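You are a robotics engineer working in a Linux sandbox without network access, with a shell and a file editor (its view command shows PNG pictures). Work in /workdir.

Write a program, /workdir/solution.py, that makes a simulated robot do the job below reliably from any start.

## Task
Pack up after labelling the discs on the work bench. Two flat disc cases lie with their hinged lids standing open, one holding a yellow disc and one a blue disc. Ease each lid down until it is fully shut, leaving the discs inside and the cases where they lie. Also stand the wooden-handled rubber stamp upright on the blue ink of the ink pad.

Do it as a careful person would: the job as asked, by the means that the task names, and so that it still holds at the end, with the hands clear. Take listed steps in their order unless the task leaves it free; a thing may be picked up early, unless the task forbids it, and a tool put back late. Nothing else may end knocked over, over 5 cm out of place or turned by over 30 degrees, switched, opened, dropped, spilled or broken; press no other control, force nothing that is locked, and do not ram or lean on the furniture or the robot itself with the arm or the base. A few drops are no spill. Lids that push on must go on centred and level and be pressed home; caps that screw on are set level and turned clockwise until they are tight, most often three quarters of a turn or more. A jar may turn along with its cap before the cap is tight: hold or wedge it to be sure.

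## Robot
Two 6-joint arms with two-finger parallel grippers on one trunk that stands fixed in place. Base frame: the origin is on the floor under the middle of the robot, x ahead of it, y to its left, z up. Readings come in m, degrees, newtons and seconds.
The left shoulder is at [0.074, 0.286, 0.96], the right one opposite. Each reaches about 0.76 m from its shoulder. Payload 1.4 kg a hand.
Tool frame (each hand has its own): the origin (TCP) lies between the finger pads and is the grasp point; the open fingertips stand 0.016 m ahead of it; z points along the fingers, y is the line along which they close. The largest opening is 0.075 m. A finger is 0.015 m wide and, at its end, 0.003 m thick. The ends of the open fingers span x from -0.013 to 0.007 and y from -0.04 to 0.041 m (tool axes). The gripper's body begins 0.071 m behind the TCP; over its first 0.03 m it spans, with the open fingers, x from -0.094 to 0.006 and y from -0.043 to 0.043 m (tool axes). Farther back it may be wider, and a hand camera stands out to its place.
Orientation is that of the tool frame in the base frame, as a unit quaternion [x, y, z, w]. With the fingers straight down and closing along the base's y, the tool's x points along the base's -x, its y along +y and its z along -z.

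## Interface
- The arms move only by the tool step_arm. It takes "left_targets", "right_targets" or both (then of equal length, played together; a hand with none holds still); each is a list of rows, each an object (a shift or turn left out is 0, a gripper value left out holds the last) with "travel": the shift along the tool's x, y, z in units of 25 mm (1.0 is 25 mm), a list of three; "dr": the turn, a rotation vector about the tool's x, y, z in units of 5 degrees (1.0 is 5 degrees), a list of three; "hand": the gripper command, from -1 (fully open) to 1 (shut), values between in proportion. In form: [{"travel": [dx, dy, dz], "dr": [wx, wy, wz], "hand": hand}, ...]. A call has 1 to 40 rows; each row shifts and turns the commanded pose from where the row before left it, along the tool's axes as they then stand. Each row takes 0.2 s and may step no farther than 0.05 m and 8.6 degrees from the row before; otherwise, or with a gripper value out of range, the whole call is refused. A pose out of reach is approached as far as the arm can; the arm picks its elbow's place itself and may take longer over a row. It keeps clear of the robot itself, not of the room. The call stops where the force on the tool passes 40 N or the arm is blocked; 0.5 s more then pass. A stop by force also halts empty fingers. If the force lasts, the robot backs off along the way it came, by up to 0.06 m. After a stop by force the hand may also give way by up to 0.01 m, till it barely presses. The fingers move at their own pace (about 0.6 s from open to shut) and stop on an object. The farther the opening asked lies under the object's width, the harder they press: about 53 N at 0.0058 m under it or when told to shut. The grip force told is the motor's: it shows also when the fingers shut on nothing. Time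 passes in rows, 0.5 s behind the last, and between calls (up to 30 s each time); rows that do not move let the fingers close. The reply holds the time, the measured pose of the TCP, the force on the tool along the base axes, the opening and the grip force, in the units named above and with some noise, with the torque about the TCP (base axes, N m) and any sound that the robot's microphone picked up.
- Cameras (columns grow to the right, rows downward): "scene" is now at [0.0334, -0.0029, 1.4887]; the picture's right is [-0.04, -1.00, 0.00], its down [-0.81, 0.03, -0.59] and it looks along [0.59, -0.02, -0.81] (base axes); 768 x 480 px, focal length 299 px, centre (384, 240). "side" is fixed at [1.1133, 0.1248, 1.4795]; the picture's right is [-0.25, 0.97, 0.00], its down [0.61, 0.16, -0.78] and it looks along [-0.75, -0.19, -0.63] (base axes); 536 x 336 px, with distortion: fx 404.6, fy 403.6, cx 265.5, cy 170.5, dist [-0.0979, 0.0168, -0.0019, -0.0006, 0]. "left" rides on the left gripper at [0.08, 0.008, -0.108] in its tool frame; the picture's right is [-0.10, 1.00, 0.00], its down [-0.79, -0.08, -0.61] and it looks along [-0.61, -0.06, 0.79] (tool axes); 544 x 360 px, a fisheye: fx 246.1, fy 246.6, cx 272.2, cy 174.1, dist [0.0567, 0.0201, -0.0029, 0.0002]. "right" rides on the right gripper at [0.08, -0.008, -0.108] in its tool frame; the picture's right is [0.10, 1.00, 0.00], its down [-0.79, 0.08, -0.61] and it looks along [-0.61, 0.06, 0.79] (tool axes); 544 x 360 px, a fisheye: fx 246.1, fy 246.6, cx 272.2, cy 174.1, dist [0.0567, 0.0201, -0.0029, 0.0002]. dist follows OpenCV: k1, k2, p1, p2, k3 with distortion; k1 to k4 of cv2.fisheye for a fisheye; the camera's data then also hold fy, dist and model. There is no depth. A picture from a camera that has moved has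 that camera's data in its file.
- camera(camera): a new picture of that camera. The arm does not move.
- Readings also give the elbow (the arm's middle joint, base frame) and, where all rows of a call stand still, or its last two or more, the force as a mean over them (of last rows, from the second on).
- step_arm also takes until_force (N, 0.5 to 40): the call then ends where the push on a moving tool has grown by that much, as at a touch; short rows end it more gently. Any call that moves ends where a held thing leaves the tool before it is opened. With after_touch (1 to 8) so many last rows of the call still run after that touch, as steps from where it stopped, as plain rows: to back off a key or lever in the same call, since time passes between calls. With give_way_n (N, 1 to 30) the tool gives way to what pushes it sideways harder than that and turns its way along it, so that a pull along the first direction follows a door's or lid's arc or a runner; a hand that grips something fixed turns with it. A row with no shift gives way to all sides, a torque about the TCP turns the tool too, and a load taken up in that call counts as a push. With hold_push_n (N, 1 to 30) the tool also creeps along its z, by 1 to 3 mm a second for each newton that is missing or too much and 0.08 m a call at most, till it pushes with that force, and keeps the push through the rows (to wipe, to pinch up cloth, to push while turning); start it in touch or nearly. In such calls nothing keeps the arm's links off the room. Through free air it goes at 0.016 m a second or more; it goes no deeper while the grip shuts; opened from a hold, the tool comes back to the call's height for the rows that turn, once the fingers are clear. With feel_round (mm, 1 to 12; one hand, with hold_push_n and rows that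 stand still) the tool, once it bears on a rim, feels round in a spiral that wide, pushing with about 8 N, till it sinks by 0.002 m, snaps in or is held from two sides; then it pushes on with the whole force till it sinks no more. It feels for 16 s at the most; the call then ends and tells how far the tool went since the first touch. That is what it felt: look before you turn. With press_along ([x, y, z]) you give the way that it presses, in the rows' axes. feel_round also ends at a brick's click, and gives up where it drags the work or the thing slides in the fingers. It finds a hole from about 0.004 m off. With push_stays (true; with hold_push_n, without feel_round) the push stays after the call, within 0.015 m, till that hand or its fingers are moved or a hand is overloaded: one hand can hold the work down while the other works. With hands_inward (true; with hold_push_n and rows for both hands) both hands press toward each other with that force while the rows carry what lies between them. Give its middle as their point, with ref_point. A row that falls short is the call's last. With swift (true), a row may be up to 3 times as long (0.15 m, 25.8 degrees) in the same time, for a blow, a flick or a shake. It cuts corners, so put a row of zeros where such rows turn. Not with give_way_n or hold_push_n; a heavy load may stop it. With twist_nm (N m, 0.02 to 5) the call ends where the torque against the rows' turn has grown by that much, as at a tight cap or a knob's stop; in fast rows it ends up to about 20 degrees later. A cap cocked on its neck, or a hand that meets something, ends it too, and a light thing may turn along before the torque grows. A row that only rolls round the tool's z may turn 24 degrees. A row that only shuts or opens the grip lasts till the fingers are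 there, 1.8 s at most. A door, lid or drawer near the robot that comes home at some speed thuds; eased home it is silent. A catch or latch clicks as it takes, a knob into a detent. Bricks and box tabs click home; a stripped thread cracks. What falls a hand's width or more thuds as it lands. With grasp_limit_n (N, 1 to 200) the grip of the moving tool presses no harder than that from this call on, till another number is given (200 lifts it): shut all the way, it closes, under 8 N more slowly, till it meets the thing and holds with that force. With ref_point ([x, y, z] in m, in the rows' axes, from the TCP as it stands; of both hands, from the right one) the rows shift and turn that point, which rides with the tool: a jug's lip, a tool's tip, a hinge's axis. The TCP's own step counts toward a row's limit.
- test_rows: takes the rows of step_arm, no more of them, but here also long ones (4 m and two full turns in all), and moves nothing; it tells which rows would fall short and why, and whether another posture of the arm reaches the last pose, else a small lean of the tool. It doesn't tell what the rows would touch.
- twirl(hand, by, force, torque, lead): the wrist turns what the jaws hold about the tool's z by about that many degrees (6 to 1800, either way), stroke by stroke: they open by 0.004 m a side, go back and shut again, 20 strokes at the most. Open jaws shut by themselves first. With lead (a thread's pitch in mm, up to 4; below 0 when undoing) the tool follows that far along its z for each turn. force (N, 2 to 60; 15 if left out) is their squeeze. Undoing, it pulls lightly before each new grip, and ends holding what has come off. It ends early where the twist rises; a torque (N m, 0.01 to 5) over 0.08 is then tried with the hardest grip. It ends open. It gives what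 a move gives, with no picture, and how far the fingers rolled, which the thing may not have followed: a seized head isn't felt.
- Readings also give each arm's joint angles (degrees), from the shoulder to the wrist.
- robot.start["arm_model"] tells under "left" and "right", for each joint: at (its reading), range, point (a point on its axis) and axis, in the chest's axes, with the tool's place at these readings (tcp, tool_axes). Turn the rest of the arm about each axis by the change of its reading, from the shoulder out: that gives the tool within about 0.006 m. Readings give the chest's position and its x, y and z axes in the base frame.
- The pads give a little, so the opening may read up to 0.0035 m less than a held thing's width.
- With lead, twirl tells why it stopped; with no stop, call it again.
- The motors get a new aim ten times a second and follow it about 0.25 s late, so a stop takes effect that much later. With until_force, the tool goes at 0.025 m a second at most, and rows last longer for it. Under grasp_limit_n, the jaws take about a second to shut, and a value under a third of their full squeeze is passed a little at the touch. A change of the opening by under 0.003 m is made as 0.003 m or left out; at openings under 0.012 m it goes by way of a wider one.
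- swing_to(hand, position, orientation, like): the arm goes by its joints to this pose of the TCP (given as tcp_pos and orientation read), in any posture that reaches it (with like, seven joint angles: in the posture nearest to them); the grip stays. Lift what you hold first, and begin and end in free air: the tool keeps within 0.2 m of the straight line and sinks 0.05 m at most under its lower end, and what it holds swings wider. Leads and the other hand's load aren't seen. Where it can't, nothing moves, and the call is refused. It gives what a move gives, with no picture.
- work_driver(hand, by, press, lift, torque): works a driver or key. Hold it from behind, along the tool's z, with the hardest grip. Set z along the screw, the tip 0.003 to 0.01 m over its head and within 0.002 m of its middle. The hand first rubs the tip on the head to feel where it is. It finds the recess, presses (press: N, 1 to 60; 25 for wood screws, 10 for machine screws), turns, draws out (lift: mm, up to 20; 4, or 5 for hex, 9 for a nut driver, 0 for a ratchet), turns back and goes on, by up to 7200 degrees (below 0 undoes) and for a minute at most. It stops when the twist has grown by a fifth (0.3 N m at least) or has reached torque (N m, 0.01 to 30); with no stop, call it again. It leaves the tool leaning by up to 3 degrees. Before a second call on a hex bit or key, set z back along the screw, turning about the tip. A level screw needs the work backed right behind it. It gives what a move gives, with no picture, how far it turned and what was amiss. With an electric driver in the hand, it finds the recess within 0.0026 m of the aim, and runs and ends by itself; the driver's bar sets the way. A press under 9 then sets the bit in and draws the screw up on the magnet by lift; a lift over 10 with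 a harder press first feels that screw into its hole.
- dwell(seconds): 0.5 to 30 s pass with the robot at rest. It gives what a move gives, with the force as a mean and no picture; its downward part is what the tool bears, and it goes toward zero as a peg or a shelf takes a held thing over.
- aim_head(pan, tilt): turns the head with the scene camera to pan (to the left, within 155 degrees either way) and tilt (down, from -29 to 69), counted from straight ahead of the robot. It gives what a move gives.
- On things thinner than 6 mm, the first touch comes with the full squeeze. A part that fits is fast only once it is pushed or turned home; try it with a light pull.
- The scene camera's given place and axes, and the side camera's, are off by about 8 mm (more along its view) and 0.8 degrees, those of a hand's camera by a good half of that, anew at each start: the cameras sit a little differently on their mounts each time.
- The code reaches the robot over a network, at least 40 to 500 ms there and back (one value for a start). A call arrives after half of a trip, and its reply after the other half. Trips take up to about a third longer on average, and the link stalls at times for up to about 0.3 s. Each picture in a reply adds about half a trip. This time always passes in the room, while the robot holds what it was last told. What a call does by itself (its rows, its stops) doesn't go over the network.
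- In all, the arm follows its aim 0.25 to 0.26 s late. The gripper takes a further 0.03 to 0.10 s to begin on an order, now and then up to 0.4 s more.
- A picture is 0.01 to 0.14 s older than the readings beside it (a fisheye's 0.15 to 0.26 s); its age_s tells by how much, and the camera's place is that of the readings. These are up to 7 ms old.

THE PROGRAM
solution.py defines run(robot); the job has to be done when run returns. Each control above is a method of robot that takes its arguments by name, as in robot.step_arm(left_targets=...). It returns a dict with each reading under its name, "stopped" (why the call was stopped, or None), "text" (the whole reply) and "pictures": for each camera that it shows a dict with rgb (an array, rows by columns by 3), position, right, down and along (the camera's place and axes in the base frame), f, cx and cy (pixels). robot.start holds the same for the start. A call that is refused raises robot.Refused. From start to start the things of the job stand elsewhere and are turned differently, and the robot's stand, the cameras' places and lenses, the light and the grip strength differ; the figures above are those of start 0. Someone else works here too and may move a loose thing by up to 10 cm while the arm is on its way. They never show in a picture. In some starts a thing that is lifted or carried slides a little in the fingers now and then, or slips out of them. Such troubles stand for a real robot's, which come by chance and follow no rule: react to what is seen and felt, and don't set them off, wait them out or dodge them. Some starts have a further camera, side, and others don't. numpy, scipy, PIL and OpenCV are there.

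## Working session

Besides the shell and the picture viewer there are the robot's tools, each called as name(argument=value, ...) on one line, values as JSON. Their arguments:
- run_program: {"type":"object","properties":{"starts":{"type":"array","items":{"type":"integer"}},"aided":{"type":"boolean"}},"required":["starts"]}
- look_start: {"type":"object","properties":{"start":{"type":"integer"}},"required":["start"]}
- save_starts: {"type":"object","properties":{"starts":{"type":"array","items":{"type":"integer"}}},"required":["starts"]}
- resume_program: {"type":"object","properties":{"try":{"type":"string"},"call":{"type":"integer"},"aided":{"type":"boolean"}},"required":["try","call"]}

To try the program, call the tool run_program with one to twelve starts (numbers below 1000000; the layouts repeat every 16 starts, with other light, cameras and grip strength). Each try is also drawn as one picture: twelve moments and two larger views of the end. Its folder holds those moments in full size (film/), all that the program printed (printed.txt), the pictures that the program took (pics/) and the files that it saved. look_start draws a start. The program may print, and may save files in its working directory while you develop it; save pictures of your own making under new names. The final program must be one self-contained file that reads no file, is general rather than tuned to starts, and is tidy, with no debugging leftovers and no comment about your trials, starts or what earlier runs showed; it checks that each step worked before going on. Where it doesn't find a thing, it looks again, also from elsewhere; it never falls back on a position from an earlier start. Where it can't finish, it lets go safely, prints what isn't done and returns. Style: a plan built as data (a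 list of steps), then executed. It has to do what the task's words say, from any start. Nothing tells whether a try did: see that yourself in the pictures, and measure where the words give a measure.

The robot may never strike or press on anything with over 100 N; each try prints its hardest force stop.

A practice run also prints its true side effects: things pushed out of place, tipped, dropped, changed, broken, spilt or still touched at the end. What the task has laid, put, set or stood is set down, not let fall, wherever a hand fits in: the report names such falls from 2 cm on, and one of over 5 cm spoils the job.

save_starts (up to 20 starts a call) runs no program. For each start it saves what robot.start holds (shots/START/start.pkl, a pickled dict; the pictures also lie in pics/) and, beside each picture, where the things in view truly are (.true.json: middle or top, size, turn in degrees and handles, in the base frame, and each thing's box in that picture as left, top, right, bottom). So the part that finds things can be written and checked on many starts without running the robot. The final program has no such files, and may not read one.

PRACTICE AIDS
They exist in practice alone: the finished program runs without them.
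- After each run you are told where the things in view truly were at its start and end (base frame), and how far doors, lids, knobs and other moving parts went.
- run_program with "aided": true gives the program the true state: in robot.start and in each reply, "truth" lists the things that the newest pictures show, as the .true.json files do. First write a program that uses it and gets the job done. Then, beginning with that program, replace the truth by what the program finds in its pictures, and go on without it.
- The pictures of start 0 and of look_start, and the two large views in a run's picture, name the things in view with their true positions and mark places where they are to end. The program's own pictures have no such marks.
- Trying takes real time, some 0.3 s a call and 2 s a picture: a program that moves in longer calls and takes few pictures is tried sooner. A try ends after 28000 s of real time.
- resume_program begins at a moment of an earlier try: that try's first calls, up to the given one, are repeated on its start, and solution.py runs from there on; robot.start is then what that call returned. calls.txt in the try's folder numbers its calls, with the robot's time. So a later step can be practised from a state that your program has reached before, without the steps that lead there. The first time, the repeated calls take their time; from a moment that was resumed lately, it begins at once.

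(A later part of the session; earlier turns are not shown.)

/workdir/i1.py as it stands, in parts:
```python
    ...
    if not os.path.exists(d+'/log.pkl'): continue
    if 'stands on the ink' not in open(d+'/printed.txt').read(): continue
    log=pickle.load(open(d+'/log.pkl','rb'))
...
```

run_program(starts=[82,93,94,95,96,97,98,306,308,309,310,313])

```text
start 82: the program ran to its end; ended at 282 s after 141 calls; force stops 0; side effects: none; picture: runs/031_start82/film.png
truly, at the start (base frame, m): mix disc case lid middle [0.55, -0.297, 0.833], turned to 100.0 degrees (shut 0.0, open 170.0); backup disc case lid middle [0.55, 0.053, 0.833], turned to 100.0 degrees (shut 0.0, open 170.0); rubber stamp middle [0.342, -0.016, 0.799], turned -82.0 degrees; ink pad top [0.716, -0.055, 0.774], turned -25.0 degrees; backup disc case middle [0.55, 0.122, 0.764], turned -180.0 degrees; backup disc middle [0.55, 0.13, 0.765], turned -180.0 degrees
truly, at the end (base frame, m): mix disc case lid middle [0.55, -0.221, 0.77], turned to -0.0 degrees (shut 0.0, open 170.0); backup disc case lid middle [0.55, 0.129, 0.77], turned to -0.0 degrees (shut 0.0, open 170.0); rubber stamp middle [0.72, -0.057, 0.813], turned 161.0 degrees; ink pad top [0.719, -0.054, 0.774], turned -24.0 degrees; mix disc case middle [0.55, -0.228, 0.764], turned -180.0 degrees
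truly, parts that move: mix disc case lid turns from 0 (shut) to 170 (open) degrees: 100 at the start, -0 to 100 on the way, -0 at the end; backup disc case lid turns from 0 (shut) to 170 (open) degrees: 100 at the start, -0 to 100 on the way, -0 at the end; desk fan vanes turns from 0 (shut) to 180 (open) degrees: -0 at the start, -0 to -0 on the way, -0 at the end; desk fan speed dial turns from 0 (shut) to 120 (open) degrees: 0 at the start, 0 to 0 on the way, 0 at the end; kitchen scale tare button slides from 0 (shut) to 2 (open) mm: -0 at the start, -0 to -0 on the way, -0 at the end; spray bottle trigger turns from 0 (shut) to 20 (open) degrees: -0 at the start, -0 to -0 on the way, -0 at the end
Setback: the right arm was stopped: stopped in row 6 (right hand): the held thing left the tool; the commanded pose is now the measured one
Both cases are shut and the stamp stands on the ink.

start 93: the program ran to its end; ended at 151 s after 72 calls; force stops 0; side effects: none; picture: runs/031_start93/film.png
truly, at the start (base frame, m): mix disc case lid middle [0.55, -0.297, 0.833], turned to 100.0 degrees (shut 0.0, open 170.0); backup disc case lid middle [0.55, 0.053, 0.833], turned to 100.0 degrees (shut 0.0, open 170.0); rubber stamp middle [0.363, -0.058, 0.799], turned -168.0 degrees; ink pad top [0.637, -0.025, 0.774], turned 106.0 degrees; backup disc middle [0.55, 0.13, 0.765], turned -180.0 degrees; backup disc case middle [0.55, 0.122, 0.764], turned -180.0 degrees; ink pad middle [0.602, -0.035, 0.768], turned 106.0 degrees
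truly, at the end (base frame, m): mix disc case lid middle [0.55, -0.221, 0.77], turned to -0.0 degrees (shut 0.0, open 170.0); backup disc case lid middle [0.55, 0.129, 0.77], turned to -0.0 degrees (shut 0.0, open 170.0); rubber stamp middle [0.64, -0.024, 0.813], turned 108.0 degrees; ink pad top [0.637, -0.025, 0.774], turned 106.0 degrees
truly, parts that move: mix disc case lid turns from 0 (shut) to 170 (open) degrees: 100 at the start, -0 to 100 on the way, -0 at the end; backup disc case lid turns from 0 (shut) to 170 (open) degrees: 100 at the start, -0 to 100 on the way, -0 at the end; desk fan vanes turns from 0 (shut) to 180 (open) degrees: -0 at the start, -0 to -0 on the way, -0 at the end; desk fan speed dial turns from 0 (shut) to 120 (open) degrees: 0 at the start, 0 to 0 on the way, 0 at the end; kitchen scale tare button slides from 0 (shut) to 2 (open) mm: -0 at the start, -0 to -0 on the way, -0 at the end; spray bottle trigger turns from 0 (shut) to 20 (open) degrees: -0 at the start, -0 to -0 on the way, -0 at the end
Both cases are shut and the stamp stands on the ink.

start 94: the program ran to its end; ended at 170 s after 78 calls; force stops 0; side effects: none; picture: runs/031_start94/film.png
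truly, at the start (base frame, m): mix disc case lid middle [0.5, -0.297, 0.833], turned to 100.0 degrees (shut 0.0, open 170.0); backup disc case lid middle [0.5, 0.053, 0.833], turned to 100.0 degrees (shut 0.0, open 170.0); rubber stamp middle [0.433, -0.017, 0.799], turned -70.0 degrees; ink pad top [0.571, -0.071, 0.774], turned -87.0 degrees; backup disc middle [0.5, 0.13, 0.765], turned -180.0 degrees; backup disc case middle [0.5, 0.122, 0.764], turned -180.0 degrees; ink pad middle [0.607, -0.069, 0.768], turned -87.0 degrees; mix disc case middle [0.5, -0.228, 0.764], turned -180.0 degrees; mix disc middle [0.5, -0.22, 0.765], turned -180.0 degrees
truly, at the end (base frame, m): mix disc case lid middle [0.5, -0.222, 0.77], turned to -0.0 degrees (shut 0.0, open 170.0); backup disc case lid middle [0.5, 0.128, 0.77], turned to -0.0 degrees (shut 0.0, open 170.0); rubber stamp middle [0.577, -0.072, 0.813], turned -86.0 degrees; ink pad top [0.571, -0.071, 0.774], turned -87.0 degrees; mix disc case middle [0.5, -0.228, 0.764], turned -180.0 degrees; mix disc middle [0.5, -0.22, 0.765], turned -180.0 degrees; track sheet middle [0.58, 0.39, 0.76], turned -86.0 degrees
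truly, parts that move: mix disc case lid turns from 0 (shut) to 170 (open) degrees: 100 at the start, -0 to 100 on the way, -0 at the end; backup disc case lid turns from 0 (shut) to 170 (open) degrees: 100 at the start, -0 to 100 on the way, -0 at the end; desk fan vanes turns from 0 (shut) to 180 (open) degrees: -0 at the start, -0 to -0 on the way, -0 at the end; desk fan speed dial turns from 0 (shut) to 120 (open) degrees: 0 at the start, 0 to 0 on the way, 0 at the end; kitchen scale tare button slides from 0 (shut) to 2 (open) mm: -0 at the start, -0 to -0 on the way, -0 at the end; spray bottle trigger turns from 0 (shut) to 20 (open) degrees: -0 at the start, -0 to -0 on the way, -0 at the end
Both cases are shut and the stamp stands on the ink.

start 95: the program ran to its end; ended at 140 s after 78 calls; force stops 0; side effects: none; picture: runs/031_start95/film.png
truly, at the start (base frame, m): mix disc case lid middle [0.5, -0.297, 0.833], turned to 100.0 degrees (shut 0.0, open 170.0); backup disc case lid middle [0.5, 0.053, 0.833], turned to 100.0 degrees (shut 0.0, open 170.0); rubber stamp middle [0.347, -0.053, 0.799], turned 147.0 degrees; ink pad top [0.627, -0.028, 0.774], turned -129.0 degrees; backup disc middle [0.5, 0.13, 0.765], turned -180.0 degrees; backup disc case middle [0.5, 0.122, 0.764], turned -180.0 degrees; mix disc case middle [0.5, -0.228, 0.764], turned -180.0 degrees; mix disc middle [0.5, -0.22, 0.765], turned -180.0 degrees
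truly, at the end (base frame, m): mix disc case lid middle [0.5, -0.222, 0.77], turned to -0.0 degrees (shut 0.0, open 170.0); backup disc case lid middle [0.5, 0.128, 0.77], turned to -0.0 degrees (shut 0.0, open 170.0); rubber stamp middle [0.629, -0.028, 0.813], turned 49.0 degrees; ink pad top [0.628, -0.027, 0.774], turned -129.0 degrees; track sheet middle [0.58, 0.39, 0.76], turned -86.0 degrees; mix disc case middle [0.5, -0.228, 0.764], turned -180.0 degrees; mix disc middle [0.5, -0.22, 0.765], turned -180.0 degrees
truly, parts that move: mix disc case lid turns from 0 (shut) to 170 (open) degrees: 100 at the start, -0 to 100 on the way, -0 at the end; backup disc case lid turns from 0 (shut) to 170 (open) degrees: 100 at the start, -0 to 100 on the way, -0 at the end; desk fan vanes turns from 0 (shut) to 180 (open) degrees: -0 at the start, -0 to -0 on the way, -0 at the end; desk fan speed dial turns from 0 (shut) to 120 (open) degrees: 0 at the start, 0 to 0 on the way, 0 at the end; kitchen scale tare button slides from 0 (shut) to 2 (open) mm: -0 at the start, -0 to -0 on the way, -0 at the end; spray bottle trigger turns from 0 (shut) to 20 (open) degrees: -0 at the start, -0 to -0 on the way, -0 at the end
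Both cases are shut and the stamp stands on the ink.

start 96: the program ran to its end; ended at 149 s after 88 calls; force stops 0; side effects: none; picture: runs/031_start96/film.png
truly, at the start (base frame, m): mix disc case lid middle [0.5, -0.297, 0.833], turned to 100.0 degrees (shut 0.0, open 170.0); backup disc case lid middle [0.5, 0.053, 0.833], turned to 100.0 degrees (shut 0.0, open 170.0); rubber stamp middle [0.33, -0.05, 0.799], turned 13.0 degrees; ink pad top [0.643, -0.19, 0.774], turned -6.0 degrees; backup disc middle [0.5, 0.13, 0.765], turned -180.0 degrees; backup disc case middle [0.5, 0.122, 0.764], turned -180.0 degrees; mix disc case middle [0.5, -0.228, 0.764], turned -180.0 degrees; mix disc middle [0.5, -0.22, 0.765], turned -180.0 degrees
truly, at the end (base frame, m): mix disc case lid middle [0.5, -0.222, 0.77], turned to -0.0 degrees (shut 0.0, open 170.0); backup disc case lid middle [0.5, 0.128, 0.77], turned to -0.0 degrees (shut 0.0, open 170.0); rubber stamp middle [0.646, -0.187, 0.813], turned -6.0 degrees; ink pad top [0.644, -0.19, 0.774], turned -6.0 degrees; mix disc case middle [0.5, -0.228, 0.764], turned 180.0 degrees; track sheet middle [0.58, 0.39, 0.76], turned -86.0 degrees; mix disc middle [0.5, -0.22, 0.765], turned 180.0 degrees
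truly, parts that move: mix disc case lid turns from 0 (shut) to 170 (open) degrees: 100 at the start, -0 to 100 on the way, -0 at the end; backup disc case lid turns from 0 (shut) to 170 (open) degrees: 100 at the start, -0 to 100 on the way, -0 at the end; desk fan vanes turns from 0 (shut) to 180 (open) degrees: -0 at the start, -0 to -0 on the way, -0 at the end; desk fan speed dial turns from 0 (shut) to 120 (open) degrees: 0 at the start, 0 to 0 on the way, 0 at the end; kitchen scale tare button slides from 0 (shut) to 2 (open) mm: -0 at the start, -0 to -0 on the way, -0 at the end; spray bottle trigger turns from 0 (shut) to 20 (open) degrees: -0 at the start, -0 to -0 on the way, -0 at the end
Both cases are shut and the stamp stands on the ink.

start 97: the program ran to its end; ended at 134 s after 69 calls; force stops 0; side effects: none; picture: runs/031_start97/film.png
truly, at the start (base frame, m): mix disc case lid middle [0.5, -0.297, 0.833], turned to 100.0 degrees (shut 0.0, open 170.0); backup disc case lid middle [0.5, 0.053, 0.833], turned to 100.0 degrees (shut 0.0, open 170.0); rubber stamp middle [0.501, -0.081, 0.799], turned -176.0 degrees; ink pad top [0.61, -0.1, 0.774], turned -6.0 degrees; backup disc middle [0.5, 0.13, 0.765], turned -180.0 degrees; backup disc case middle [0.5, 0.122, 0.764], turned -180.0 degrees; mix disc case middle [0.5, -0.228, 0.764], turned -180.0 degrees; mix disc middle [0.5, -0.22, 0.765], turned -180.0 degrees; ink pad middle [0.614, -0.064, 0.768], turned -6.0 degrees; track sheet middle [0.58, 0.39, 0.76], turned -86.0 degrees
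truly, at the end (base frame, m): mix disc case lid middle [0.5, -0.222, 0.77], turned to -0.0 degrees (shut 0.0, open 170.0); backup disc case lid middle [0.5, 0.13, 0.77], turned to -0.0 degrees (shut 0.0, open 170.0); rubber stamp middle [0.609, -0.101, 0.813], turned 175.0 degrees; ink pad top [0.612, -0.1, 0.774], turned -5.0 degrees; mix disc case middle [0.5, -0.228, 0.764], turned -180.0 degrees; mix disc middle [0.5, -0.22, 0.765], turned -180.0 degrees; track sheet middle [0.58, 0.39, 0.76], turned -86.0 degrees
truly, parts that move: mix disc case lid turns from 0 (shut) to 170 (open) degrees: 100 at the start, -0 to 100 on the way, -0 at the end; backup disc case lid turns from 0 (shut) to 170 (open) degrees: 100 at the start, -0 to 100 on the way, -0 at the end; desk fan vanes turns from 0 (shut) to 180 (open) degrees: -0 at the start, -0 to -0 on the way, -0 at the end; desk fan speed dial turns from 0 (shut) to 120 (open) degrees: 0 at the start, 0 to 0 on the way, 0 at the end; kitchen scale tare button slides from 0 (shut) to 2 (open) mm: -0 at the start, -0 to -0 on the way, -0 at the end
Both cases are shut and the stamp stands on the ink.

start 98: the program ran to its end; ended at 233 s after 134 calls; force stops 0; side effects: none; picture: runs/031_start98/film.png
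truly, at the start (base frame, m): mix disc case lid middle [0.55, -0.297, 0.833], turned to 100.0 degrees (shut 0.0, open 170.0); backup disc case lid middle [0.55, 0.053, 0.833], turned to 100.0 degrees (shut 0.0, open 170.0); rubber stamp middle [0.342, -0.016, 0.799], turned -82.0 degrees; ink pad top [0.716, -0.055, 0.774], turned -25.0 degrees; backup disc middle [0.55, 0.13, 0.765], turned -180.0 degrees; backup disc case middle [0.55, 0.122, 0.764], turned -180.0 degrees
truly, at the end (base frame, m): mix disc case lid middle [0.55, -0.221, 0.77], turned to -0.0 degrees (shut 0.0, open 170.0); backup disc case lid middle [0.55, 0.129, 0.77], turned to -0.0 degrees (shut 0.0, open 170.0); rubber stamp middle [0.715, -0.055, 0.813], turned 159.0 degrees; ink pad top [0.716, -0.055, 0.774], turned -24.0 degrees; mix disc case middle [0.55, -0.228, 0.764], turned 180.0 degrees
truly, parts that move: mix disc case lid turns from 0 (shut) to 170 (open) degrees: 100 at the start, -0 to 100 on the way, -0 at the end; backup disc case lid turns from 0 (shut) to 170 (open) degrees: 100 at the start, -0 to 100 on the way, -0 at the end; desk fan vanes turns from 0 (shut) to 180 (open) degrees: -0 at the start, -0 to -0 on the way, -0 at the end; desk fan speed dial turns from 0 (shut) to 120 (open) degrees: 0 at the start, 0 to 0 on the way, 0 at the end; kitchen scale tare button slides from 0 (shut) to 2 (open) mm: -0 at the start, -0 to -0 on the way, -0 at the end; spray bottle trigger turns from 0 (shut) to 20 (open) degrees: -0 at the start, -0 to -0 on the way, -0 at the end
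Both cases are shut and the stamp stands on the ink.

start 306: the program ran to its end; ended at 191 s after 96 calls; force stops 0; side effects: none; picture: runs/031_start306/film.png
truly, at the start (base frame, m): mix disc case lid middle [0.55, -0.297, 0.833], turned to 100.0 degrees (shut 0.0, open 170.0); backup disc case lid middle [0.55, 0.053, 0.833], turned to 100.0 degrees (shut 0.0, open 170.0); rubber stamp middle [0.342, -0.016, 0.799], turned -82.0 degrees; ink pad top [0.716, -0.055, 0.774], turned -25.0 degrees; backup disc middle [0.55, 0.13, 0.765], turned -180.0 degrees; backup disc case middle [0.55, 0.122, 0.764], turned -180.0 degrees
truly, at the end (base frame, m): mix disc case lid middle [0.55, -0.221, 0.77], turned to -0.0 degrees (shut 0.0, open 170.0); backup disc case lid middle [0.55, 0.129, 0.77], turned to -0.0 degrees (shut 0.0, open 170.0); rubber stamp middle [0.718, -0.055, 0.813], turned 159.0 degrees; ink pad top [0.717, -0.054, 0.774], turned -26.0 degrees
truly, parts that move: mix disc case lid turns from 0 (shut) to 170 (open) degrees: 100 at the start, -0 to 100 on the way, -0 at the end; backup disc case lid turns from 0 (shut) to 170 (open) degrees: 100 at the start, -0 to 100 on the way, -0 at the end; desk fan vanes turns from 0 (shut) to 180 (open) degrees: -0 at the start, -0 to -0 on the way, -0 at the end; desk fan speed dial turns from 0 (shut) to 120 (open) degrees: 0 at the start, 0 to 0 on the way, 0 at the end; kitchen scale tare button slides from 0 (shut) to 2 (open) mm: -0 at the start, -0 to -0 on the way, -0 at the end; spray bottle trigger turns from 0 (shut) to 20 (open) degrees: -0 at the start, -0 to -0 on the way, -0 at the end
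Setback: the right arm was stopped: stopped in row 6 (right hand): the held thing left the tool; the commanded pose is now the measured one
Both cases are shut and the stamp stands on the ink.

start 308: the program ran to its end; ended at 137 s after 70 calls; force stops 0; side effects: none; picture: runs/031_start308/film.png
truly, at the start (base frame, m): mix disc case lid middle [0.5, -0.297, 0.833], turned to 100.0 degrees (shut 0.0, open 170.0); backup disc case lid middle [0.5, 0.053, 0.833], turned to 100.0 degrees (shut 0.0, open 170.0); rubber stamp middle [0.345, 0.082, 0.799], turned 171.0 degrees; ink pad top [0.69, -0.042, 0.774], turned 82.0 degrees; backup disc middle [0.5, 0.13, 0.765], turned -180.0 degrees; backup disc case middle [0.5, 0.122, 0.764], turned -180.0 degrees; mix disc case middle [0.5, -0.228, 0.764], turned -180.0 degrees; mix disc middle [0.5, -0.22, 0.765], turned -180.0 degrees; track sheet middle [0.58, 0.39, 0.76], turned -86.0 degrees
truly, at the end (base frame, m): mix disc case lid middle [0.5, -0.222, 0.77], turned to -0.0 degrees (shut 0.0, open 170.0); backup disc case lid middle [0.5, 0.129, 0.77], turned to -0.0 degrees (shut 0.0, open 170.0); rubber stamp middle [0.693, -0.041, 0.813], turned 77.0 degrees; ink pad top [0.691, -0.041, 0.774], turned 82.0 degrees; mix disc case middle [0.5, -0.228, 0.764], turned 180.0 degrees; mix disc middle [0.5, -0.22, 0.765], turned 180.0 degrees; track sheet middle [0.58, 0.39, 0.76], turned -86.0 degrees
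truly, parts that move: mix disc case lid turns from 0 (shut) to 170 (open) degrees: 100 at the start, -0 to 100 on the way, -0 at the end; backup disc case lid turns from 0 (shut) to 170 (open) degrees: 100 at the start, -0 to 100 on the way, -0 at the end; desk fan speed dial turns from 0 (shut) to 120 (open) degrees: 0 at the start, 0 to 0 on the way, 0 at the end; desk fan vanes turns from 0 (shut) to 180 (open) degrees: -0 at the start, -0 to -0 on the way, -0 at the end; spray bottle trigger turns from 0 (shut) to 20 (open) degrees: -0 at the start, -0 to -0 on the way, -0 at the end; kitchen scale tare button slides from 0 (shut) to 2 (open) mm: -0 at the start, -0 to -0 on the way, -0 at the end
Both cases are shut and the stamp stands on the ink.

start 309: the program ran to its end; ended at 143 s after 71 calls; force stops 0; side effects: none; picture: runs/031_start309/film.png
truly, at the start (base frame, m): mix disc case lid middle [0.55, -0.247, 0.833], turned to 100.0 degrees (shut 0.0, open 170.0); backup disc case lid middle [0.55, 0.103, 0.833], turned to 100.0 degrees (shut 0.0, open 170.0); rubber stamp middle [0.404, 0.052, 0.799], turned 41.0 degrees; ink pad top [0.694, -0.079, 0.774], turned -144.0 degrees; backup disc case middle [0.55, 0.172, 0.764], turned -180.0 degrees; backup disc middle [0.55, 0.18, 0.765], turned -180.0 degrees
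truly, at the end (base frame, m): mix disc case lid middle [0.55, -0.172, 0.77], turned to -0.0 degrees (shut 0.0, open 170.0); backup disc case lid middle [0.55, 0.178, 0.77], turned to -0.0 degrees (shut 0.0, open 170.0); rubber stamp middle [0.699, -0.075, 0.813], turned 34.0 degrees; ink pad top [0.697, -0.077, 0.774], turned -145.0 degrees
truly, parts that move: mix disc case lid turns from 0 (shut) to 170 (open) degrees: 100 at the start, -0 to 100 on the way, -0 at the end; backup disc case lid turns from 0 (shut) to 170 (open) degrees: 100 at the start, -0 to 100 on the way, -0 at the end; desk fan vanes turns from 0 (shut) to 180 (open) degrees: -0 at the start, -0 to -0 on the way, -0 at the end; desk fan speed dial turns from 0 (shut) to 120 (open) degrees: 0 at the start, 0 to 0 on the way, 0 at the end; kitchen scale tare button slides from 0 (shut) to 2 (open) mm: -0 at the start, -0 to -0 on the way, -0 at the end; spray bottle trigger turns from 0 (shut) to 20 (open) degrees: -0 at the start, -0 to -0 on the way, -0 at the end
Both cases are shut and the stamp stands on the ink.

start 310: the program ran to its end; ended at 128 s after 66 calls; force stops 0; side effects: none; picture: runs/031_start310/film.png
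truly, at the start (base frame, m): mix disc case lid middle [0.55, -0.297, 0.833], turned to 100.0 degrees (shut 0.0, open 170.0); backup disc case lid middle [0.55, 0.053, 0.833], turned to 100.0 degrees (shut 0.0, open 170.0); rubber stamp middle [0.394, -0.119, 0.799], turned 149.0 degrees; ink pad top [0.729, -0.066, 0.774], turned 19.0 degrees; backup disc middle [0.55, 0.13, 0.765], turned -180.0 degrees; backup disc case middle [0.55, 0.122, 0.764], turned -180.0 degrees
truly, at the end (base frame, m): mix disc case lid middle [0.55, -0.221, 0.77], turned to -0.0 degrees (shut 0.0, open 170.0); backup disc case lid middle [0.55, 0.128, 0.77], turned to -0.0 degrees (shut 0.0, open 170.0); rubber stamp middle [0.729, -0.07, 0.813], turned -161.0 degrees; ink pad top [0.731, -0.066, 0.774], turned 20.0 degrees
truly, parts that move: mix disc case lid turns from 0 (shut) to 170 (open) degrees: 100 at the start, -0 to 100 on the way, -0 at the end; backup disc case lid turns from 0 (shut) to 170 (open) degrees: 100 at the start, -0 to 100 on the way, -0 at the end; desk fan vanes turns from 0 (shut) to 180 (open) degrees: -0 at the start, -0 to -0 on the way, -0 at the end; desk fan speed dial turns from 0 (shut) to 120 (open) degrees: 0 at the start, 0 to 0 on the way, 0 at the end; kitchen scale tare button slides from 0 (shut) to 2 (open) mm: -0 at the start, -0 to -0 on the way, -0 at the end; spray bottle trigger turns from 0 (shut) to 20 (open) degrees: -0 at the start, -0 to -0 on the way, -0 at the end
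Both cases are shut and the stamp stands on the ink.

start 313: the program ran to its end; ended at 134 s after 72 calls; force stops 0; side effects: none; picture: runs/031_start313/film.png
truly, at the start (base frame, m): mix disc case lid middle [0.5, -0.297, 0.833], turned to 100.0 degrees (shut 0.0, open 170.0); backup disc case lid middle [0.5, 0.053, 0.833], turned to 100.0 degrees (shut 0.0, open 170.0); rubber stamp middle [0.394, 0.007, 0.799], turned 120.0 degrees; ink pad top [0.683, -0.052, 0.774], turned 73.0 degrees; backup disc case middle [0.5, 0.122, 0.764], turned -180.0 degrees; backup disc middle [0.5, 0.13, 0.765], turned -180.0 degrees; mix disc case middle [0.5, -0.228, 0.764], turned -180.0 degrees; mix disc middle [0.5, -0.22, 0.765], turned -180.0 degrees
truly, at the end (base frame, m): mix disc case lid middle [0.5, -0.222, 0.77], turned to -0.0 degrees (shut 0.0, open 170.0); backup disc case lid middle [0.5, 0.128, 0.77], turned to -0.0 degrees (shut 0.0, open 170.0); rubber stamp middle [0.682, -0.049, 0.813], turned 69.0 degrees; ink pad top [0.683, -0.052, 0.774], turned 73.0 degrees; mix disc case middle [0.5, -0.228, 0.764], turned -180.0 degrees; track sheet middle [0.58, 0.39, 0.76], turned -86.0 degrees; mix disc middle [0.5, -0.22, 0.765], turned -180.0 degrees
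truly, parts that move: mix disc case lid turns from 0 (shut) to 170 (open) degrees: 100 at the start, -0 to 100 on the way, -0 at the end; backup disc case lid turns from 0 (shut) to 170 (open) degrees: 100 at the start, -0 to 100 on the way, -0 at the end; desk fan vanes turns from 0 (shut) to 180 (open) degrees: -0 at the start, -0 to -0 on the way, -0 at the end; desk fan speed dial turns from 0 (shut) to 120 (open) degrees: 0 at the start, 0 to 0 on the way, 0 at the end; kitchen scale tare button slides from 0 (shut) to 2 (open) mm: -0 at the start, -0 to -0 on the way, -0 at the end; spray bottle trigger turns from 0 (shut) to 20 (open) degrees: -0 at the start, -0 to -0 on the way, -0 at the end
Both cases are shut and the stamp stands on the ink.
```

```bash
cd /workdir && for s in 82 306 98; do echo == $s; sed -n '9,200p' runs/031_start$s/rep.txt | cut -c1-170; done
```

```text
== 82
   64 #27 find_ink (727 -61 774 h155 l0)  [0.8s]
   64 #27   stamp_matches 1.24 (349 -23 760 h98 l0) next 0.42
   64 #27 find_stamp (349 -23 760 h98 l0)  [1.8s]
   64 #27 plan_stamp_move left cost 9.4 tilt 45 -> (360 0 760 h30 l0)  [12.6s]
   87 #31 search_near 0.56 (341 -35 778 h100 l4) plain d [-11.4  -9.   17.7] [0.4s]
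   87 #31 plan_stamp_move left cost 9.4 tilt 45 -> (360 0 760 h30 l0)  [10.2s]
  102 #37 search_near 0.55 (336 -29 775 h100 l0) plain d [0.5 0.4 0.9] [0.2s]
  106 #41 search_near 0.59 (337 -31 773 h99 l1) plain d [ 0.6 -2.8 -1.5] [0.2s]
  108 #44 search_near 0.61 (335 -31 774 h99 l0) plain d [-1.4 -0.6  0.7] [0.2s]
  112 #45 take_stamp (335 -31 774 h99 l0) droop [4.6 3.2 0. ] gap 0.0294 kit [-0.9 -1.5 -4.3] [1.0s]
  115 #49 search_near 0.55 (336 -30 816 h100 l2) plain d [ 1.7 -0.2 -0.3] [0.3s]
  115 #49 look  gap 0.0294 kit [-1.5 -0.3 -3.5] pose (336 -30 816 h99 l1) [0.4s]
  122 #53 search_near 0.53 (360 25 820 h31 l7) plain d [ 3.   2.5 -0.1] [0.4s]
  122 #53 look  gap 0.0294 kit [ 1.1  1.3 -5.8] pose (360 25 820 h31 l7) [0.4s]
  128 #58 search_near 0.53 (346 -10 820 h30 l0) plain d [-0.2 -0.2 -0.2] [0.3s]
  128 #58 look  gap 0.0294 kit [ 1.1  1.2 -5.5] pose (346 -10 820 h30 l0) [0.4s]
  153 #82 touch_down True [31.9 69.9] lag [ 1.7 -0.  10. ] [0.1s]
  164 #86 find_ink (728 -61 774 h156 l0)  [0.7s]
  164 #86 find_stamp_on_ink None  [0.4s]
  164 #87 find_ink (727 -61 774 h155 l0)  [0.7s]
  164 #87   stamp_matches 1.43 (363 -11 760 h25 l0) next 0.61
  164 #87 find_stamp (363 -11 760 h25 l0)  [9.1s]
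  164 #87 plan_stamp_move right cost 4.3 tilt 63 -> (727 -61 774 h-25 l0)  [0.2s]
  182 #91 search_near 0.62 (360 5 762 h31 l4) plain d [-7.1 13.5  2. ] [0.4s]
  182 #91 plan_stamp_move right cost 4.4 tilt 63 -> (727 -61 774 h-25 l0)  [0.1s]
  185 #95 search_near 0.63 (353 1 760 h31 l0) plain d [0.5 0.2 1.4] [0.2s]
  188 #99 search_near 0.60 (354 3 762 h29 l2) plain d [0.5 0.  1.9] [0.2s]
  190 #102 search_near 0.53 (355 5 762 h28 l1) plain d [1.  4.1 1. ] [0.2s]
  192 #105 search_near 0.54 (355 5 762 h27 l0) plain d [0.4 0.3 0.1] [0.2s]
  196 #106 take_stamp (356 5 762 h27 l0) droop [-4.   2.8  0. ] gap 0.0294 kit [-1.6  0.9 -3.4] [1.4s]
  197 #107   !! step_arm stopped in row 6 (right hand): the held thing left the tool; the commanded pose is now the measured one None
  206 #111 find_ink (728 -62 774 h155 l0)  [0.7s]
  206 #111 find_stamp_on_ink None  [0.5s]
  206 #112 find_ink (727 -62 774 h156 l0)  [0.7s]
  206 #112   stamp_matches 1.35 (371 -12 760 h16 l0) next 0.86
  206 #112 find_stamp (371 -12 760 h16 l0)  [9.7s]
  206 #112 plan_stamp_move right cost 4.5 tilt 63 -> (727 -62 774 h-24 l0)  [0.3s]
  224 #116 search_near 0.63 (367 0 763 h27 l3) plain d [-7.4 12.3  2.9] [0.4s]
  224 #116 plan_stamp_move right cost 4.5 tilt 63 -> (727 -62 774 h-24 l0)  [0.2s]
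  227 #120 search_near 0.65 (364 1 762 h26 l2) plain d [ 1.9 -1.3  0.5] [0.2s]
  231 #124 search_near 0.59 (362 2 761 h24 l2) plain d [-0.1  2.8  0.7] [0.2s]
  235 #129 search_near 0.55 (363 4 762 h21 l1) plain d [-0.2  2.8  1.4] [0.2s]
  239 #130 take_stamp (362 3 762 h21 l0) droop [-3.6  3.9  0. ] gap 0.0294 kit [-5.9  1.  -1.5] [1.1s]
  242 #134 search_near 0.56 (361 1 799 h21 l1) plain d [ 0.8 -1.7 -0.1] [0.3s]
  242 #134 look  gap 0.0294 kit [-5.5 -0.1 -2.1] pose (361 1 799 h21 l1) [0.4s]
  253 #139 search_near 0.57 (683 -71 806 h-19 l5) plain d [-0.2 -0.2  0.2] [0.3s]
  253 #139 look  gap 0.0294 kit [-5.2 -0.8 -2.5] pose (683 -70 805 h-23 l3) [0.3s]
  253 #140 find_ink (728 -58 774 h156 l0)  [0.7s]
  253 #141 search_near 0.60 (719 -60 774 h156 l4) ink d [ -0.  -12.8  -3.3] [0.2s]
  257 #144 search_near 0.57 (718 -60 794 h-22 l8) plain d [2.8 2.7 0.7] [0.3s]
  257 #144 look  gap 0.0294 kit [-5.7  0.1 -2.3] pose (718 -59 793 h-24 l5) [0.3s]
  257 #145 find_ink (728 -60 774 h156 l0)  [0.7s]
  257 #146 search_near 0.58 (717 -59 777 h156 l5) ink d [-2.1 -1.2  3.2] [0.2s]
  268 #155 touch_down True [ 7.8 45.8] lag [ 3.4  4.6 14.5] [0.0s]
  279 #159 find_ink (731 -60 774 h157 l0)  [0.8s]
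  279 #159 find_stamp_on_ink (-3 2 3 h5 l0)  [0.5s]
  279 #162 find_ink (731 -59 774 h157 l0)  [0.8s]
  279 #162 find_stamp_on_ink (-4 2 3 h5 l0)  [0.5s]
== 306
   67 #26 find_ink (709 -53 774 h155 l0)  [0.7s]
   67 #26   stamp_matches 1.17 (345 -15 760 h95 l0) next 0.43
   67 #26 find_stamp (345 -15 760 h95 l0)  [1.8s]
   67 #26 plan_stamp_move right cost 5.9 tilt 63 -> (709 -53 774 h-19 l0)  [0.2s]
   79 #30 search_near 0.58 (344 -3 760 h99 l4) plain d [-2.7  7.4  0. ] [0.5s]
   79 #30 plan_stamp_move right cost 7.4 tilt 63 -> (709 -53 774 h-19 l0)  [0.2s]
   83 #35 search_near 0.57 (342 -13 757 h101 l2) plain d [0.3 0.5 0.7] [0.3s]
   86 #39 search_near 0.59 (341 -6 760 h100 l1) plain d [0.2 1.1 0.2] [0.3s]
   92 #45 search_near 0.64 (340 -6 761 h100 l1) plain d [2.2 1.7 1. ] [0.3s]
   96 #46 take_stamp (342 -6 761 h100 l0) droop [-2.7  2.9  0. ] gap 0.0292 kit [-2.1 -1.  -2.9] [1.4s]
   99 #47   !! step_arm stopped in row 6 (right hand): the held thing left the tool; the commanded pose is now the measured one None
  108 #50 find_ink (709 -54 774 h155 l0)  [0.7s]
  108 #50 find_stamp_on_ink None  [0.5s]
  108 #51 find_ink (709 -54 774 h154 l0)  [0.7s]
  108 #51   stamp_matches 1.24 (351 -8 760 h94 l0) next 0.55
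  108 #51 find_stamp (351 -8 760 h94 l0)  [8.7s]
  108 #51 plan_stamp_move right cost 5.6 tilt 63 -> (709 -54 774 h-20 l0)  [0.2s]
  127 #55 search_near 0.61 (350 1 760 h95 l3) plain d [-2.9  6.6  0.2] [0.5s]
  127 #55 plan_stamp_move right cost 6.0 tilt 63 -> (709 -54 774 h-20 l0)  [0.2s]
  132 #61 search_near 0.59 (346 -4 759 h95 l0) plain d [-0.1  0.1  0.8] [0.2s]
  138 #67 search_near 0.61 (348 -3 760 h95 l1) plain d [0.6 2.6 1.3] [0.2s]
  141 #71 search_near 0.64 (347 -0 761 h95 l1) plain d [1.3 0.4 0.5] [0.2s]
  144 #72 take_stamp (347 -1 761 h95 l0) droop [-2.9  2.7  0. ] gap 0.0292 kit [-5.6 -5.  -5.1] [1.1s]
  147 #76 search_near 0.59 (348 -5 797 h95 l7) plain d [-5.1 -1.6  0.3] [0.4s]
  147 #76 look  gap 0.0292 kit [-6.1  0.3 -4.6] pose (348 -5 797 h95 l7) [0.4s]
  159 #81 search_near 0.70 (659 -54 803 h-19 l7) plain d [ 1.1 -0.1  0.3] [0.3s]
  159 #81 look  gap 0.0292 kit [-7.   0.  -3.8] pose (661 -53 803 h-19 l5) [0.3s]
  159 #82 find_ink None  [0.8s]
  159 #83 search_near 0.66 (708 -59 778 h156 l6) ink d [  2.7 -12.9   2.4] [0.2s]
  164 #87 search_near 0.67 (709 -58 801 h-18 l7) plain d [ 0.6  0.5 -0.5] [0.4s]
  164 #87 look  gap 0.0292 kit [-6.8  0.3 -3.5] pose (709 -58 801 h-18 l7) [0.4s]
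  164 #88 find_ink None  [0.8s]
  164 #89 search_near 0.66 (714 -63 779 h157 l6) ink d [ 5.7 -5.4  0.5] [0.1s]
  167 #92 search_near 0.67 (712 -61 799 h-18 l7) plain d [0.  0.2 0.1] [0.3s]
  167 #92 look  gap 0.0292 kit [-7.2  0.5 -3.2] pose (713 -61 799 h-18 l7) [0.3s]
  167 #93 find_ink None  [0.7s]
  167 #94 search_near 0.65 (714 -63 779 h156 l6) ink d [-0.9 -2.   0.2] [0.1s]
  178 #104 touch_down True [11.5 49.5] lag [ 0.1  2.5 10.6] [0.0s]
  189 #108 find_ink (711 -53 774 h154 l0)  [0.7s]
  189 #108 find_stamp_on_ink (1 2 3 h6 l0)  [0.5s]
  189 #111 find_ink (711 -53 774 h154 l0)  [0.7s]
  189 #111 find_stamp_on_ink (1 2 3 h5 l0)  [0.5s]
== 98
   65 #26 find_ink (685 -45 774 h155 l0)  [0.7s]
   65 #26   stamp_matches 1.29 (328 -13 760 h99 l0) next 0.50
   65 #26 find_stamp (328 -13 760 h99 l0)  [1.8s]
   65 #26 plan_stamp_move right cost 2.9 tilt 60 -> (685 -45 774 h-19 l0)  [0.2s]
   78 #30 search_near 0.58 (348 -7 762 h100 l4) plain d [16.9  3.6  2.1] [0.5s]
   78 #30 plan_stamp_move right cost 3.2 tilt 60 -> (685 -45 774 h-19 l0)  [0.2s]
   82 #35 search_near 0.60 (342 -13 759 h100 l1) plain d [ 0.5 -0.7 -0.6] [0.2s]
   86 #39 search_near 0.57 (343 -8 760 h99 l2) plain d [-0.8  3.2  0.8] [0.2s]
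   89 #43 search_near 0.60 (344 -9 761 h99 l0) plain d [0.9 1.7 1.8] [0.2s]
   92 #47 search_near 0.61 (343 -9 761 h99 l0) plain d [-0.4 -0.3 -0.1] [0.3s]
   95 #48 take_stamp (343 -9 761 h99 l0) droop [-3.9  2.2  0. ] gap 0.0297 kit [-1.7  1.6 -3. ] [1.6s]
   99 #52 search_near 0.54 (344 -9 796 h99 l2) plain d [1.9 0.7 0.5] [0.3s]
   99 #52 look  gap 0.0297 kit [-2.1 -0.2 -3.3] pose (344 -9 796 h99 l2) [0.3s]
  110 #57 search_near 0.56 (658 -43 801 h-17 l7) plain d [ 0.  -0.2 -0.3] [0.3s]
  110 #57 look  gap 0.0297 kit [-1.8 -0.4 -3.1] pose (658 -43 801 h-17 l7) [0.3s]
  110 #58 find_ink None  [0.9s]
  110 #59 search_near 0.51 (709 -58 778 h157 l7) ink d [  9.4 -17.    3.6] [0.2s]
  118 #65 search_near 0.54 (694 -63 800 h-18 l7) plain d [ 0.4  0.3 -0.2] [0.4s]
  118 #65 look  gap 0.0297 kit [-1.8  0.  -3. ] pose (693 -63 801 h-18 l8) [0.4s]
  118 #66 find_ink (687 -46 774 h155 l0)  [0.8s]
  118 #67 search_near 0.50 (714 -63 778 h157 l7) ink d [ 3.6 -7.5 -0.3] [0.1s]
  121 #70 search_near 0.54 (696 -70 800 h-18 l8) plain d [-0.   0.1 -0.1] [0.3s]
  121 #70 look  gap 0.0297 kit [-1.7  0.1 -3.1] pose (696 -70 800 h-18 l8) [0.3s]
  121 #71 find_ink (688 -47 774 h155 l0)  [0.7s]
  121 #72 search_near 0.52 (713 -63 777 h157 l7) ink d [-1.4 -2.5 -0.7] [0.1s]
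  123 #75 search_near 0.52 (696 -71 798 h-18 l8) plain d [ 0.3 -0.1  0.2] [0.3s]
  123 #75 look  gap 0.0297 kit [-1.9  0.1 -3. ] pose (695 -71 798 h-18 l8) [0.3s]
  123 #76 find_ink (688 -47 774 h155 l0)  [0.7s]
  123 #77 search_near 0.52 (713 -62 778 h157 l7) ink d [-1.2 -1.7  0.1] [0.1s]
  126 #80 search_near 0.53 (695 -69 798 h-18 l8) plain d [-0.   0.1  0.4] [0.4s]
  126 #80 look  gap 0.0297 kit [-2.3  0.1 -3. ] pose (695 -69 798 h-18 l8) [0.4s]
  126 #81 find_ink (688 -47 774 h154 l0)  [0.8s]
  126 #82 search_near 0.53 (713 -61 777 h157 l7) ink d [-1.3 -0.7 -0.2] [0.2s]
  129 #85 search_near 0.52 (694 -68 797 h-18 l8) plain d [-0.4 -0.1 -0.2] [0.3s]
  129 #85 look  gap 0.0297 kit [-2.  -0.  -2.8] pose (694 -68 797 h-18 l8) [0.3s]
  129 #86 find_ink (688 -47 774 h155 l0)  [0.8s]
  129 #87 search_near 0.53 (712 -59 777 h157 l7) ink d [-1.4 -1.  -0.2] [0.2s]
  141 #97 touch_down True [10.9 48.9] lag [0.7 0.1 0.2] [0.0s]
  152 #101 find_ink (689 -45 774 h155 l0)  [0.8s]
  152 #101 find_stamp_on_ink (16 16 3 h-173 l0)  [0.4s]
  152 #102 find_ink (689 -46 774 h154 l0)  [0.8s]
  152 #102   stamp_matches 1.70 (685 -54 760 h-18 l0) next 0.47
  152 #102 find_stamp (670 -53 775 h-18 l0)  [9.5s]
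  152 #102 plan_stamp_move right cost 0.3 tilt 60 -> (689 -46 774 h-26 l0)  [0.1s]
  171 #106 search_near 0.70 (705 -59 779 h-18 l4) plain d [30.9 -4.4  4.1] [0.4s]
  171 #106 plan_stamp_move right cost 0.3 tilt 60 -> (689 -46 774 h-26 l0)  [0.1s]
  174 #110 search_near 0.66 (699 -61 776 h-18 l0) plain d [ 1.1 -4.3  0.8] [0.2s]
  179 #115 search_near 0.65 (698 -58 777 h-18 l0) plain d [-1.   2.2  1.1] [0.2s]
  181 #118 search_near 0.63 (701 -57 777 h-22 l2) plain d [1.  0.  0.3] [0.2s]
  185 #119 take_stamp (700 -58 777 h-22 l0) droop [-0.3  4.8  0. ] gap 0.0294 kit [-5.9 -1.2 -3.4] [1.1s]
  190 #125 search_near 0.60 (698 -58 804 h-21 l1) plain d [-1.3 -0.7  0.9] [0.4s]
  190 #125 look  gap 0.0294 kit [-6.1 -1.  -4.3] pose (699 -58 804 h-22 l1) [0.4s]
  194 #129 search_near 0.59 (668 -74 794 h-24 l3) plain d [-0.9  0.   0.5] [0.3s]
  194 #129 look  gap 0.0294 kit [-6.1 -0.7 -4.3] pose (669 -74 793 h-25 l2) [0.3s]
  194 #130 find_ink None  [0.9s]
  194 #131 search_near 0.48 (710 -55 777 h157 l3) ink d [-1.7 -4.5  0. ] [0.2s]
  202 #137 search_near 0.57 (705 -56 783 h-22 l5) plain d [-0.6 -0.1  0.7] [0.2s]
  202 #137 look  gap 0.0294 kit [-6.4 -0.6 -4.9] pose (705 -56 783 h-23 l5) [0.3s]
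  202 #138 find_ink (688 -47 774 h156 l0)  [0.8s]
  202 #139 search_near 0.56 (716 -54 778 h158 l3) ink d [5.2 0.4 0.4] [0.2s]
  205 #142 search_near 0.60 (715 -53 813 h-22 l4) plain d [-0.3 -0.6 -0.5] [0.3s]
  205 #142 look  gap 0.0294 kit [-5.6 -1.  -4.8] pose (716 -53 813 h-22 l3) [0.4s]
  205 #143 find_ink (687 -47 774 h155 l0)  [0.8s]
  205 #144 search_near 0.60 (715 -55 773 h158 l3) ink d [-1.9 -1.1 -5.1] [0.2s]
  219 #156 touch_down True [32.4 70.4] lag [ 1.7 -0.  10.3] [0.0s]
  230 #160 find_ink (687 -46 774 h156 l0)  [0.8s]
  230 #160 find_stamp_on_ink (3 1 3 h4 l0)  [0.5s]
  230 #163 find_ink (688 -46 774 h156 l0)  [0.8s]
  230 #163 find_stamp_on_ink (3 1 3 h-177 l0)  [0.5s]
```

```bash
cd /workdir && grep -H "Setback\|Not done" runs/0{17,18,19,20,21,22,23,24,25,28,29,30,31}_*/printed.txt | sed 's/runs\///; s/\/printed.txt//' | cut -c1-140; grep -l "retarget" runs/*/rep.txt
```

```text
017_start38:Setback: no hand can take the stamp to the ink
017_start38:Setback: no hand can take the stamp to the ink
017_start38:Setback: no hand can take the stamp to the ink
017_start38:Setback: no hand can take the stamp to the ink
017_start38:Setback: no hand can take the stamp to the ink
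017_start38:Setback: no hand can take the stamp to the ink
017_start38:Setback: no hand can take the stamp to the ink
017_start38:Setback: no hand can take the stamp to the ink
017_start38:Setback: no hand can take the stamp to the ink
017_start38:Setback: no hand can take the stamp to the ink
017_start38:Setback: no hand can take the stamp to the ink
017_start38:Setback: no hand can take the stamp to the ink
017_start38:Not done: stand the stamp on the ink
018_start38:Setback: the right arm was stopped: stopped in row 5 (right hand): the held thing left the tool; the commanded pose is now the m
018_start38:Setback: the left arm was stopped: it fell short
018_start38:Setback: the left arm was stopped: it fell short
018_start38:Setback: the left arm was stopped: it fell short
018_start38:Setback: the left arm was stopped: it fell short
018_start38:Setback: the left arm was stopped: it fell short
018_start38:Setback: the left arm was stopped: it fell short
018_start38:Setback: the left arm was stopped: it fell short
018_start38:Setback: the left arm was stopped: it fell short
018_start38:Setback: the left arm was stopped: it fell short
018_start38:Setback: the left arm was stopped: it fell short
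018_start38:Setback: the left arm was stopped: it fell short
018_start38:Not done: stand the stamp on the ink
018_start41:Not done: stand the stamp on the ink
020_start54:Setback: the right arm was stopped: stopped in row 17 (right hand): the held thing left the tool; the commanded pose is now the 
020_start54:Setback: the right arm was stopped: it fell short
020_start54:Setback: the right arm was stopped: it fell short
022_start4:Setback: the left arm was stopped: stopped in row 31 (left hand): the held thing left the tool; the commanded pose is now the mea
022_start4:Setback: no hand can take the stamp to the ink
022_start4:Setback: the left arm fell short
022_start4:Setback: the left arm fell short
022_start4:Setback: the left arm fell short
022_start4:Setback: the left arm fell short
022_start4:Setback: the left arm fell short
022_start4:Setback: the left arm fell short
022_start4:Setback: no hand can take the stamp to the ink
022_start4:Setback: the left arm fell short
022_start4:Setback: the left arm fell short
022_start4:Setback: the left arm fell short
022_start4:Setback: the left arm fell short
022_start4:Setback: the left arm fell short
022_start4:Setback: the left arm fell short
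022_start4:Setback: the left arm fell short
022_start4:Setback: the left arm fell short
022_start4:Setback: the left arm fell short
022_start4:Setback: the left arm fell short
022_start4:Not done: stand the stamp on the ink
023_start200:Setback: dropped for practice
023_start201:Setback: dropped for practice
023_start202:Setback: dropped for practice
023_start203:Setback: dropped for practice
023_start203:Setback: the hand has met something on its way to the stamp
023_start203:Setback: the left arm was stopped: stopped in row 4 (left hand): the held thing left the tool; the commanded pose is now the me
023_start203:Setback: the hand has met something on its way to the stamp
023_start203:Setback: the hand has met something on its way to the stamp
023_start203:Setback: the hand has met something on its way to the stamp
023_start203:Setback: the hand has met something on its way to the stamp
023_start203:Setback: the hand has met something on its way to the stamp
023_start203:Setback: the hand has met something on its way to the stamp
023_start203:Setback: no hand can take the stamp to the ink
023_start203:Setback: no hand can take the stamp to the ink
023_start203:Setback: no hand can take the stamp to the ink
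023_start203:Not done: stand the stamp on the ink
023_start204:Setback: dropped for practice
023_start205:Setback: dropped for practice
023_start205:Not done: stand the stamp on the ink
023_start206:Setback: the right arm was stopped: stopped in row 6 (right hand): the held thing left the tool; the commanded pose is now the 
023_start206:Setback: dropped for practice
023_start207:Setback: dropped for practice
023_start207:Setback: the right arm was stopped: stopped in row 24 (right hand): the held thing left the tool; the commanded pose is now the
023_start207:Setback: the right arm was stopped: stopped in row 11 (right hand): the held thing left the tool; the commanded pose is now the
023_start208:Setback: dropped for practice
023_start208:Setback: the hand has met something on its way to the stamp
023_start209:Setback: dropped for practice
023_start209:Setback: the hand has met something on its way to the stamp
023_start209:Setback: the hand has met something on its way to the stamp
023_start209:Setback: no hand can take the stamp to the ink
023_start209:Setback: no hand can take the stamp to the ink
023_start209:Setback: no hand can take the stamp to the ink
023_start209:Setback: no hand can take the stamp to the ink
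023_start209:Setback: no hand can take the stamp to the ink
023_start209:Setback: no hand can take the stamp to the ink
023_start209:Setback: no hand can take the stamp to the ink
023_start209:Not done: stand the stamp on the ink
023_start210:Setback: dropped for practice
023_start210:Setback: the stamp is not where it was
023_start211:Setback: dropped for practice
024_start203:Setback: dropped for practice
024_start203:Setback: the stamp is not where it was
024_start203:Setback: the hand has met something on its way to the stamp
024_start203:Setback: the stamp is not where it was
024_start203:Setback: the stamp is not where it was
024_start205:Setback: dropped for practice
024_start205:Setback: the fingers do not settle round the stamp
024_start208:Setback: dropped for practice
024_start209:Setback: dropped for practice
024_start209:Setback: the hand has met something on its way to the stamp
024_start212:Setback: the right arm was stopped: stopped in row 17 (right hand): the held thing left the tool; the commanded pose is now the
024_start212:Setback: the stamp is not where it was
024_start212:Setback: the stamp is not where it was
024_start212:Setback: the stamp is not where it was
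024_start212:Setback: the stamp is not where it was
024_start212:Setback: the stamp is not where it was
024_start212:Setback: the stamp is not where it was
024_start212:Setback: the stamp is not where it was
024_start212:Setback: the stamp is not where it was
024_start212:Setback: the stamp is not where it was
024_start212:Setback: the hand has met something on its way to the stamp
024_start212:Not done: stand the stamp on the ink
024_start213:Setback: dropped for practice
024_start213:Setback: the stamp is not to be seen
024_start213:Setback: the stamp is not to be seen
024_start213:Setback: the stamp is not to be seen
024_start213:Setback: the stamp is not to be seen
024_start213:Setback: the stamp is not to be seen
024_start213:Setback: the stamp is not to be seen
024_start213:Setback: the stamp is not to be seen
024_start213:Setback: the stamp is not to be seen
024_start213:Setback: the stamp is not to be seen
024_start213:Setback: the stamp is not to be seen
024_start213:Setback: the stamp is not to be seen
024_start213:Not done: stand the stamp on the ink
024_start214:Setback: dropped for practice
024_start214:Setback: the stamp is not where it was
024_start214:Setback: the stamp is not where it was
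024_start214:Setback: the right arm fell short
024_start214:Setback: the stamp is not where it was
024_start214:Setback: the stamp is not where it was
024_start214:Setback: the stamp is not where it was
024_start214:Setback: the right arm fell short
024_start214:Setback: the stamp is not where it was
024_start214:Setback: the stamp is not where it was
024_start214:Setback: the stamp is not where it was
024_start214:Setback: the stamp is not where it was
024_start214:Setback: the stamp is not where it was
024_start214:Setback: the stamp is not where it was
024_start214:Not done: stand the stamp on the ink
024_start215:Setback: dropped for practice
024_start215:Setback: the stamp is not to be seen
024_start215:Setback: the stamp is not to be seen
024_start215:Setback: the stamp is not to be seen
024_start215:Setback: the stamp is not to be seen
024_start215:Setback: the stamp is not to be seen
024_start215:Setback: the stamp is not to be seen
024_start215:Setback: the stamp is not to be seen
024_start215:Setback: the stamp is not to be seen
024_start215:Setback: the stamp is not to be seen
024_start215:Setback: the stamp is not to be seen
024_start215:Setback: the stamp is not to be seen
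024_start215:Not done: stand the stamp on the ink
024_start217:Setback: dropped for practice
024_start217:Setback: the hand has met something on its way to the stamp
024_start217:Setback: the hand has met something on its way to the stamp
024_start220:Setback: dropped for practice
025_start203:Setback: dropped for practice
025_start203:Setback: the stamp is not where it was
025_start203:Setback: the fingers do not settle round the stamp
025_start203:Setback: the hand has met something on its way to the stamp
025_start203:Setback: the hand has met something on its way to the stamp
025_start203:Setback: the hand has met something on its way to the stamp
025_start203:Setback: the hand has met something on its way to the stamp
025_start203:Setback: the hand has met something on its way to the stamp
025_start203:Setback: the hand has met something on its way to the stamp
025_start203:Setback: no hand can take the stamp to the ink
025_start203:Setback: no hand can take the stamp to the ink
025_start203:Setback: no hand can take the stamp to the ink
025_start203:Not done: stand the stamp on the ink
025_start212:Setback: dropped for practice
025_start214:Setback: dropped for practice
025_start214:Setback: the hand has met something on its way to the stamp
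025_start214:Setback: the hand has met something on its way to the stamp
025_start215:Setback: dropped for practice
025_start218:Setback: dropped for practice
025_start221:Setback: dropped for practice
028_start62:Not done: stand the stamp on the ink
031_start306:Setback: the right arm was stopped: stopped in row 6 (right hand): the held thing left the tool; the commanded pose is now the 
031_start82:Setback: the right arm was stopped: stopped in row 6 (right hand): the held thing left the tool; the commanded pose is now the m
runs/020_start52/rep.txt
runs/029_start77/rep.txt
runs/031_start96/rep.txt
```

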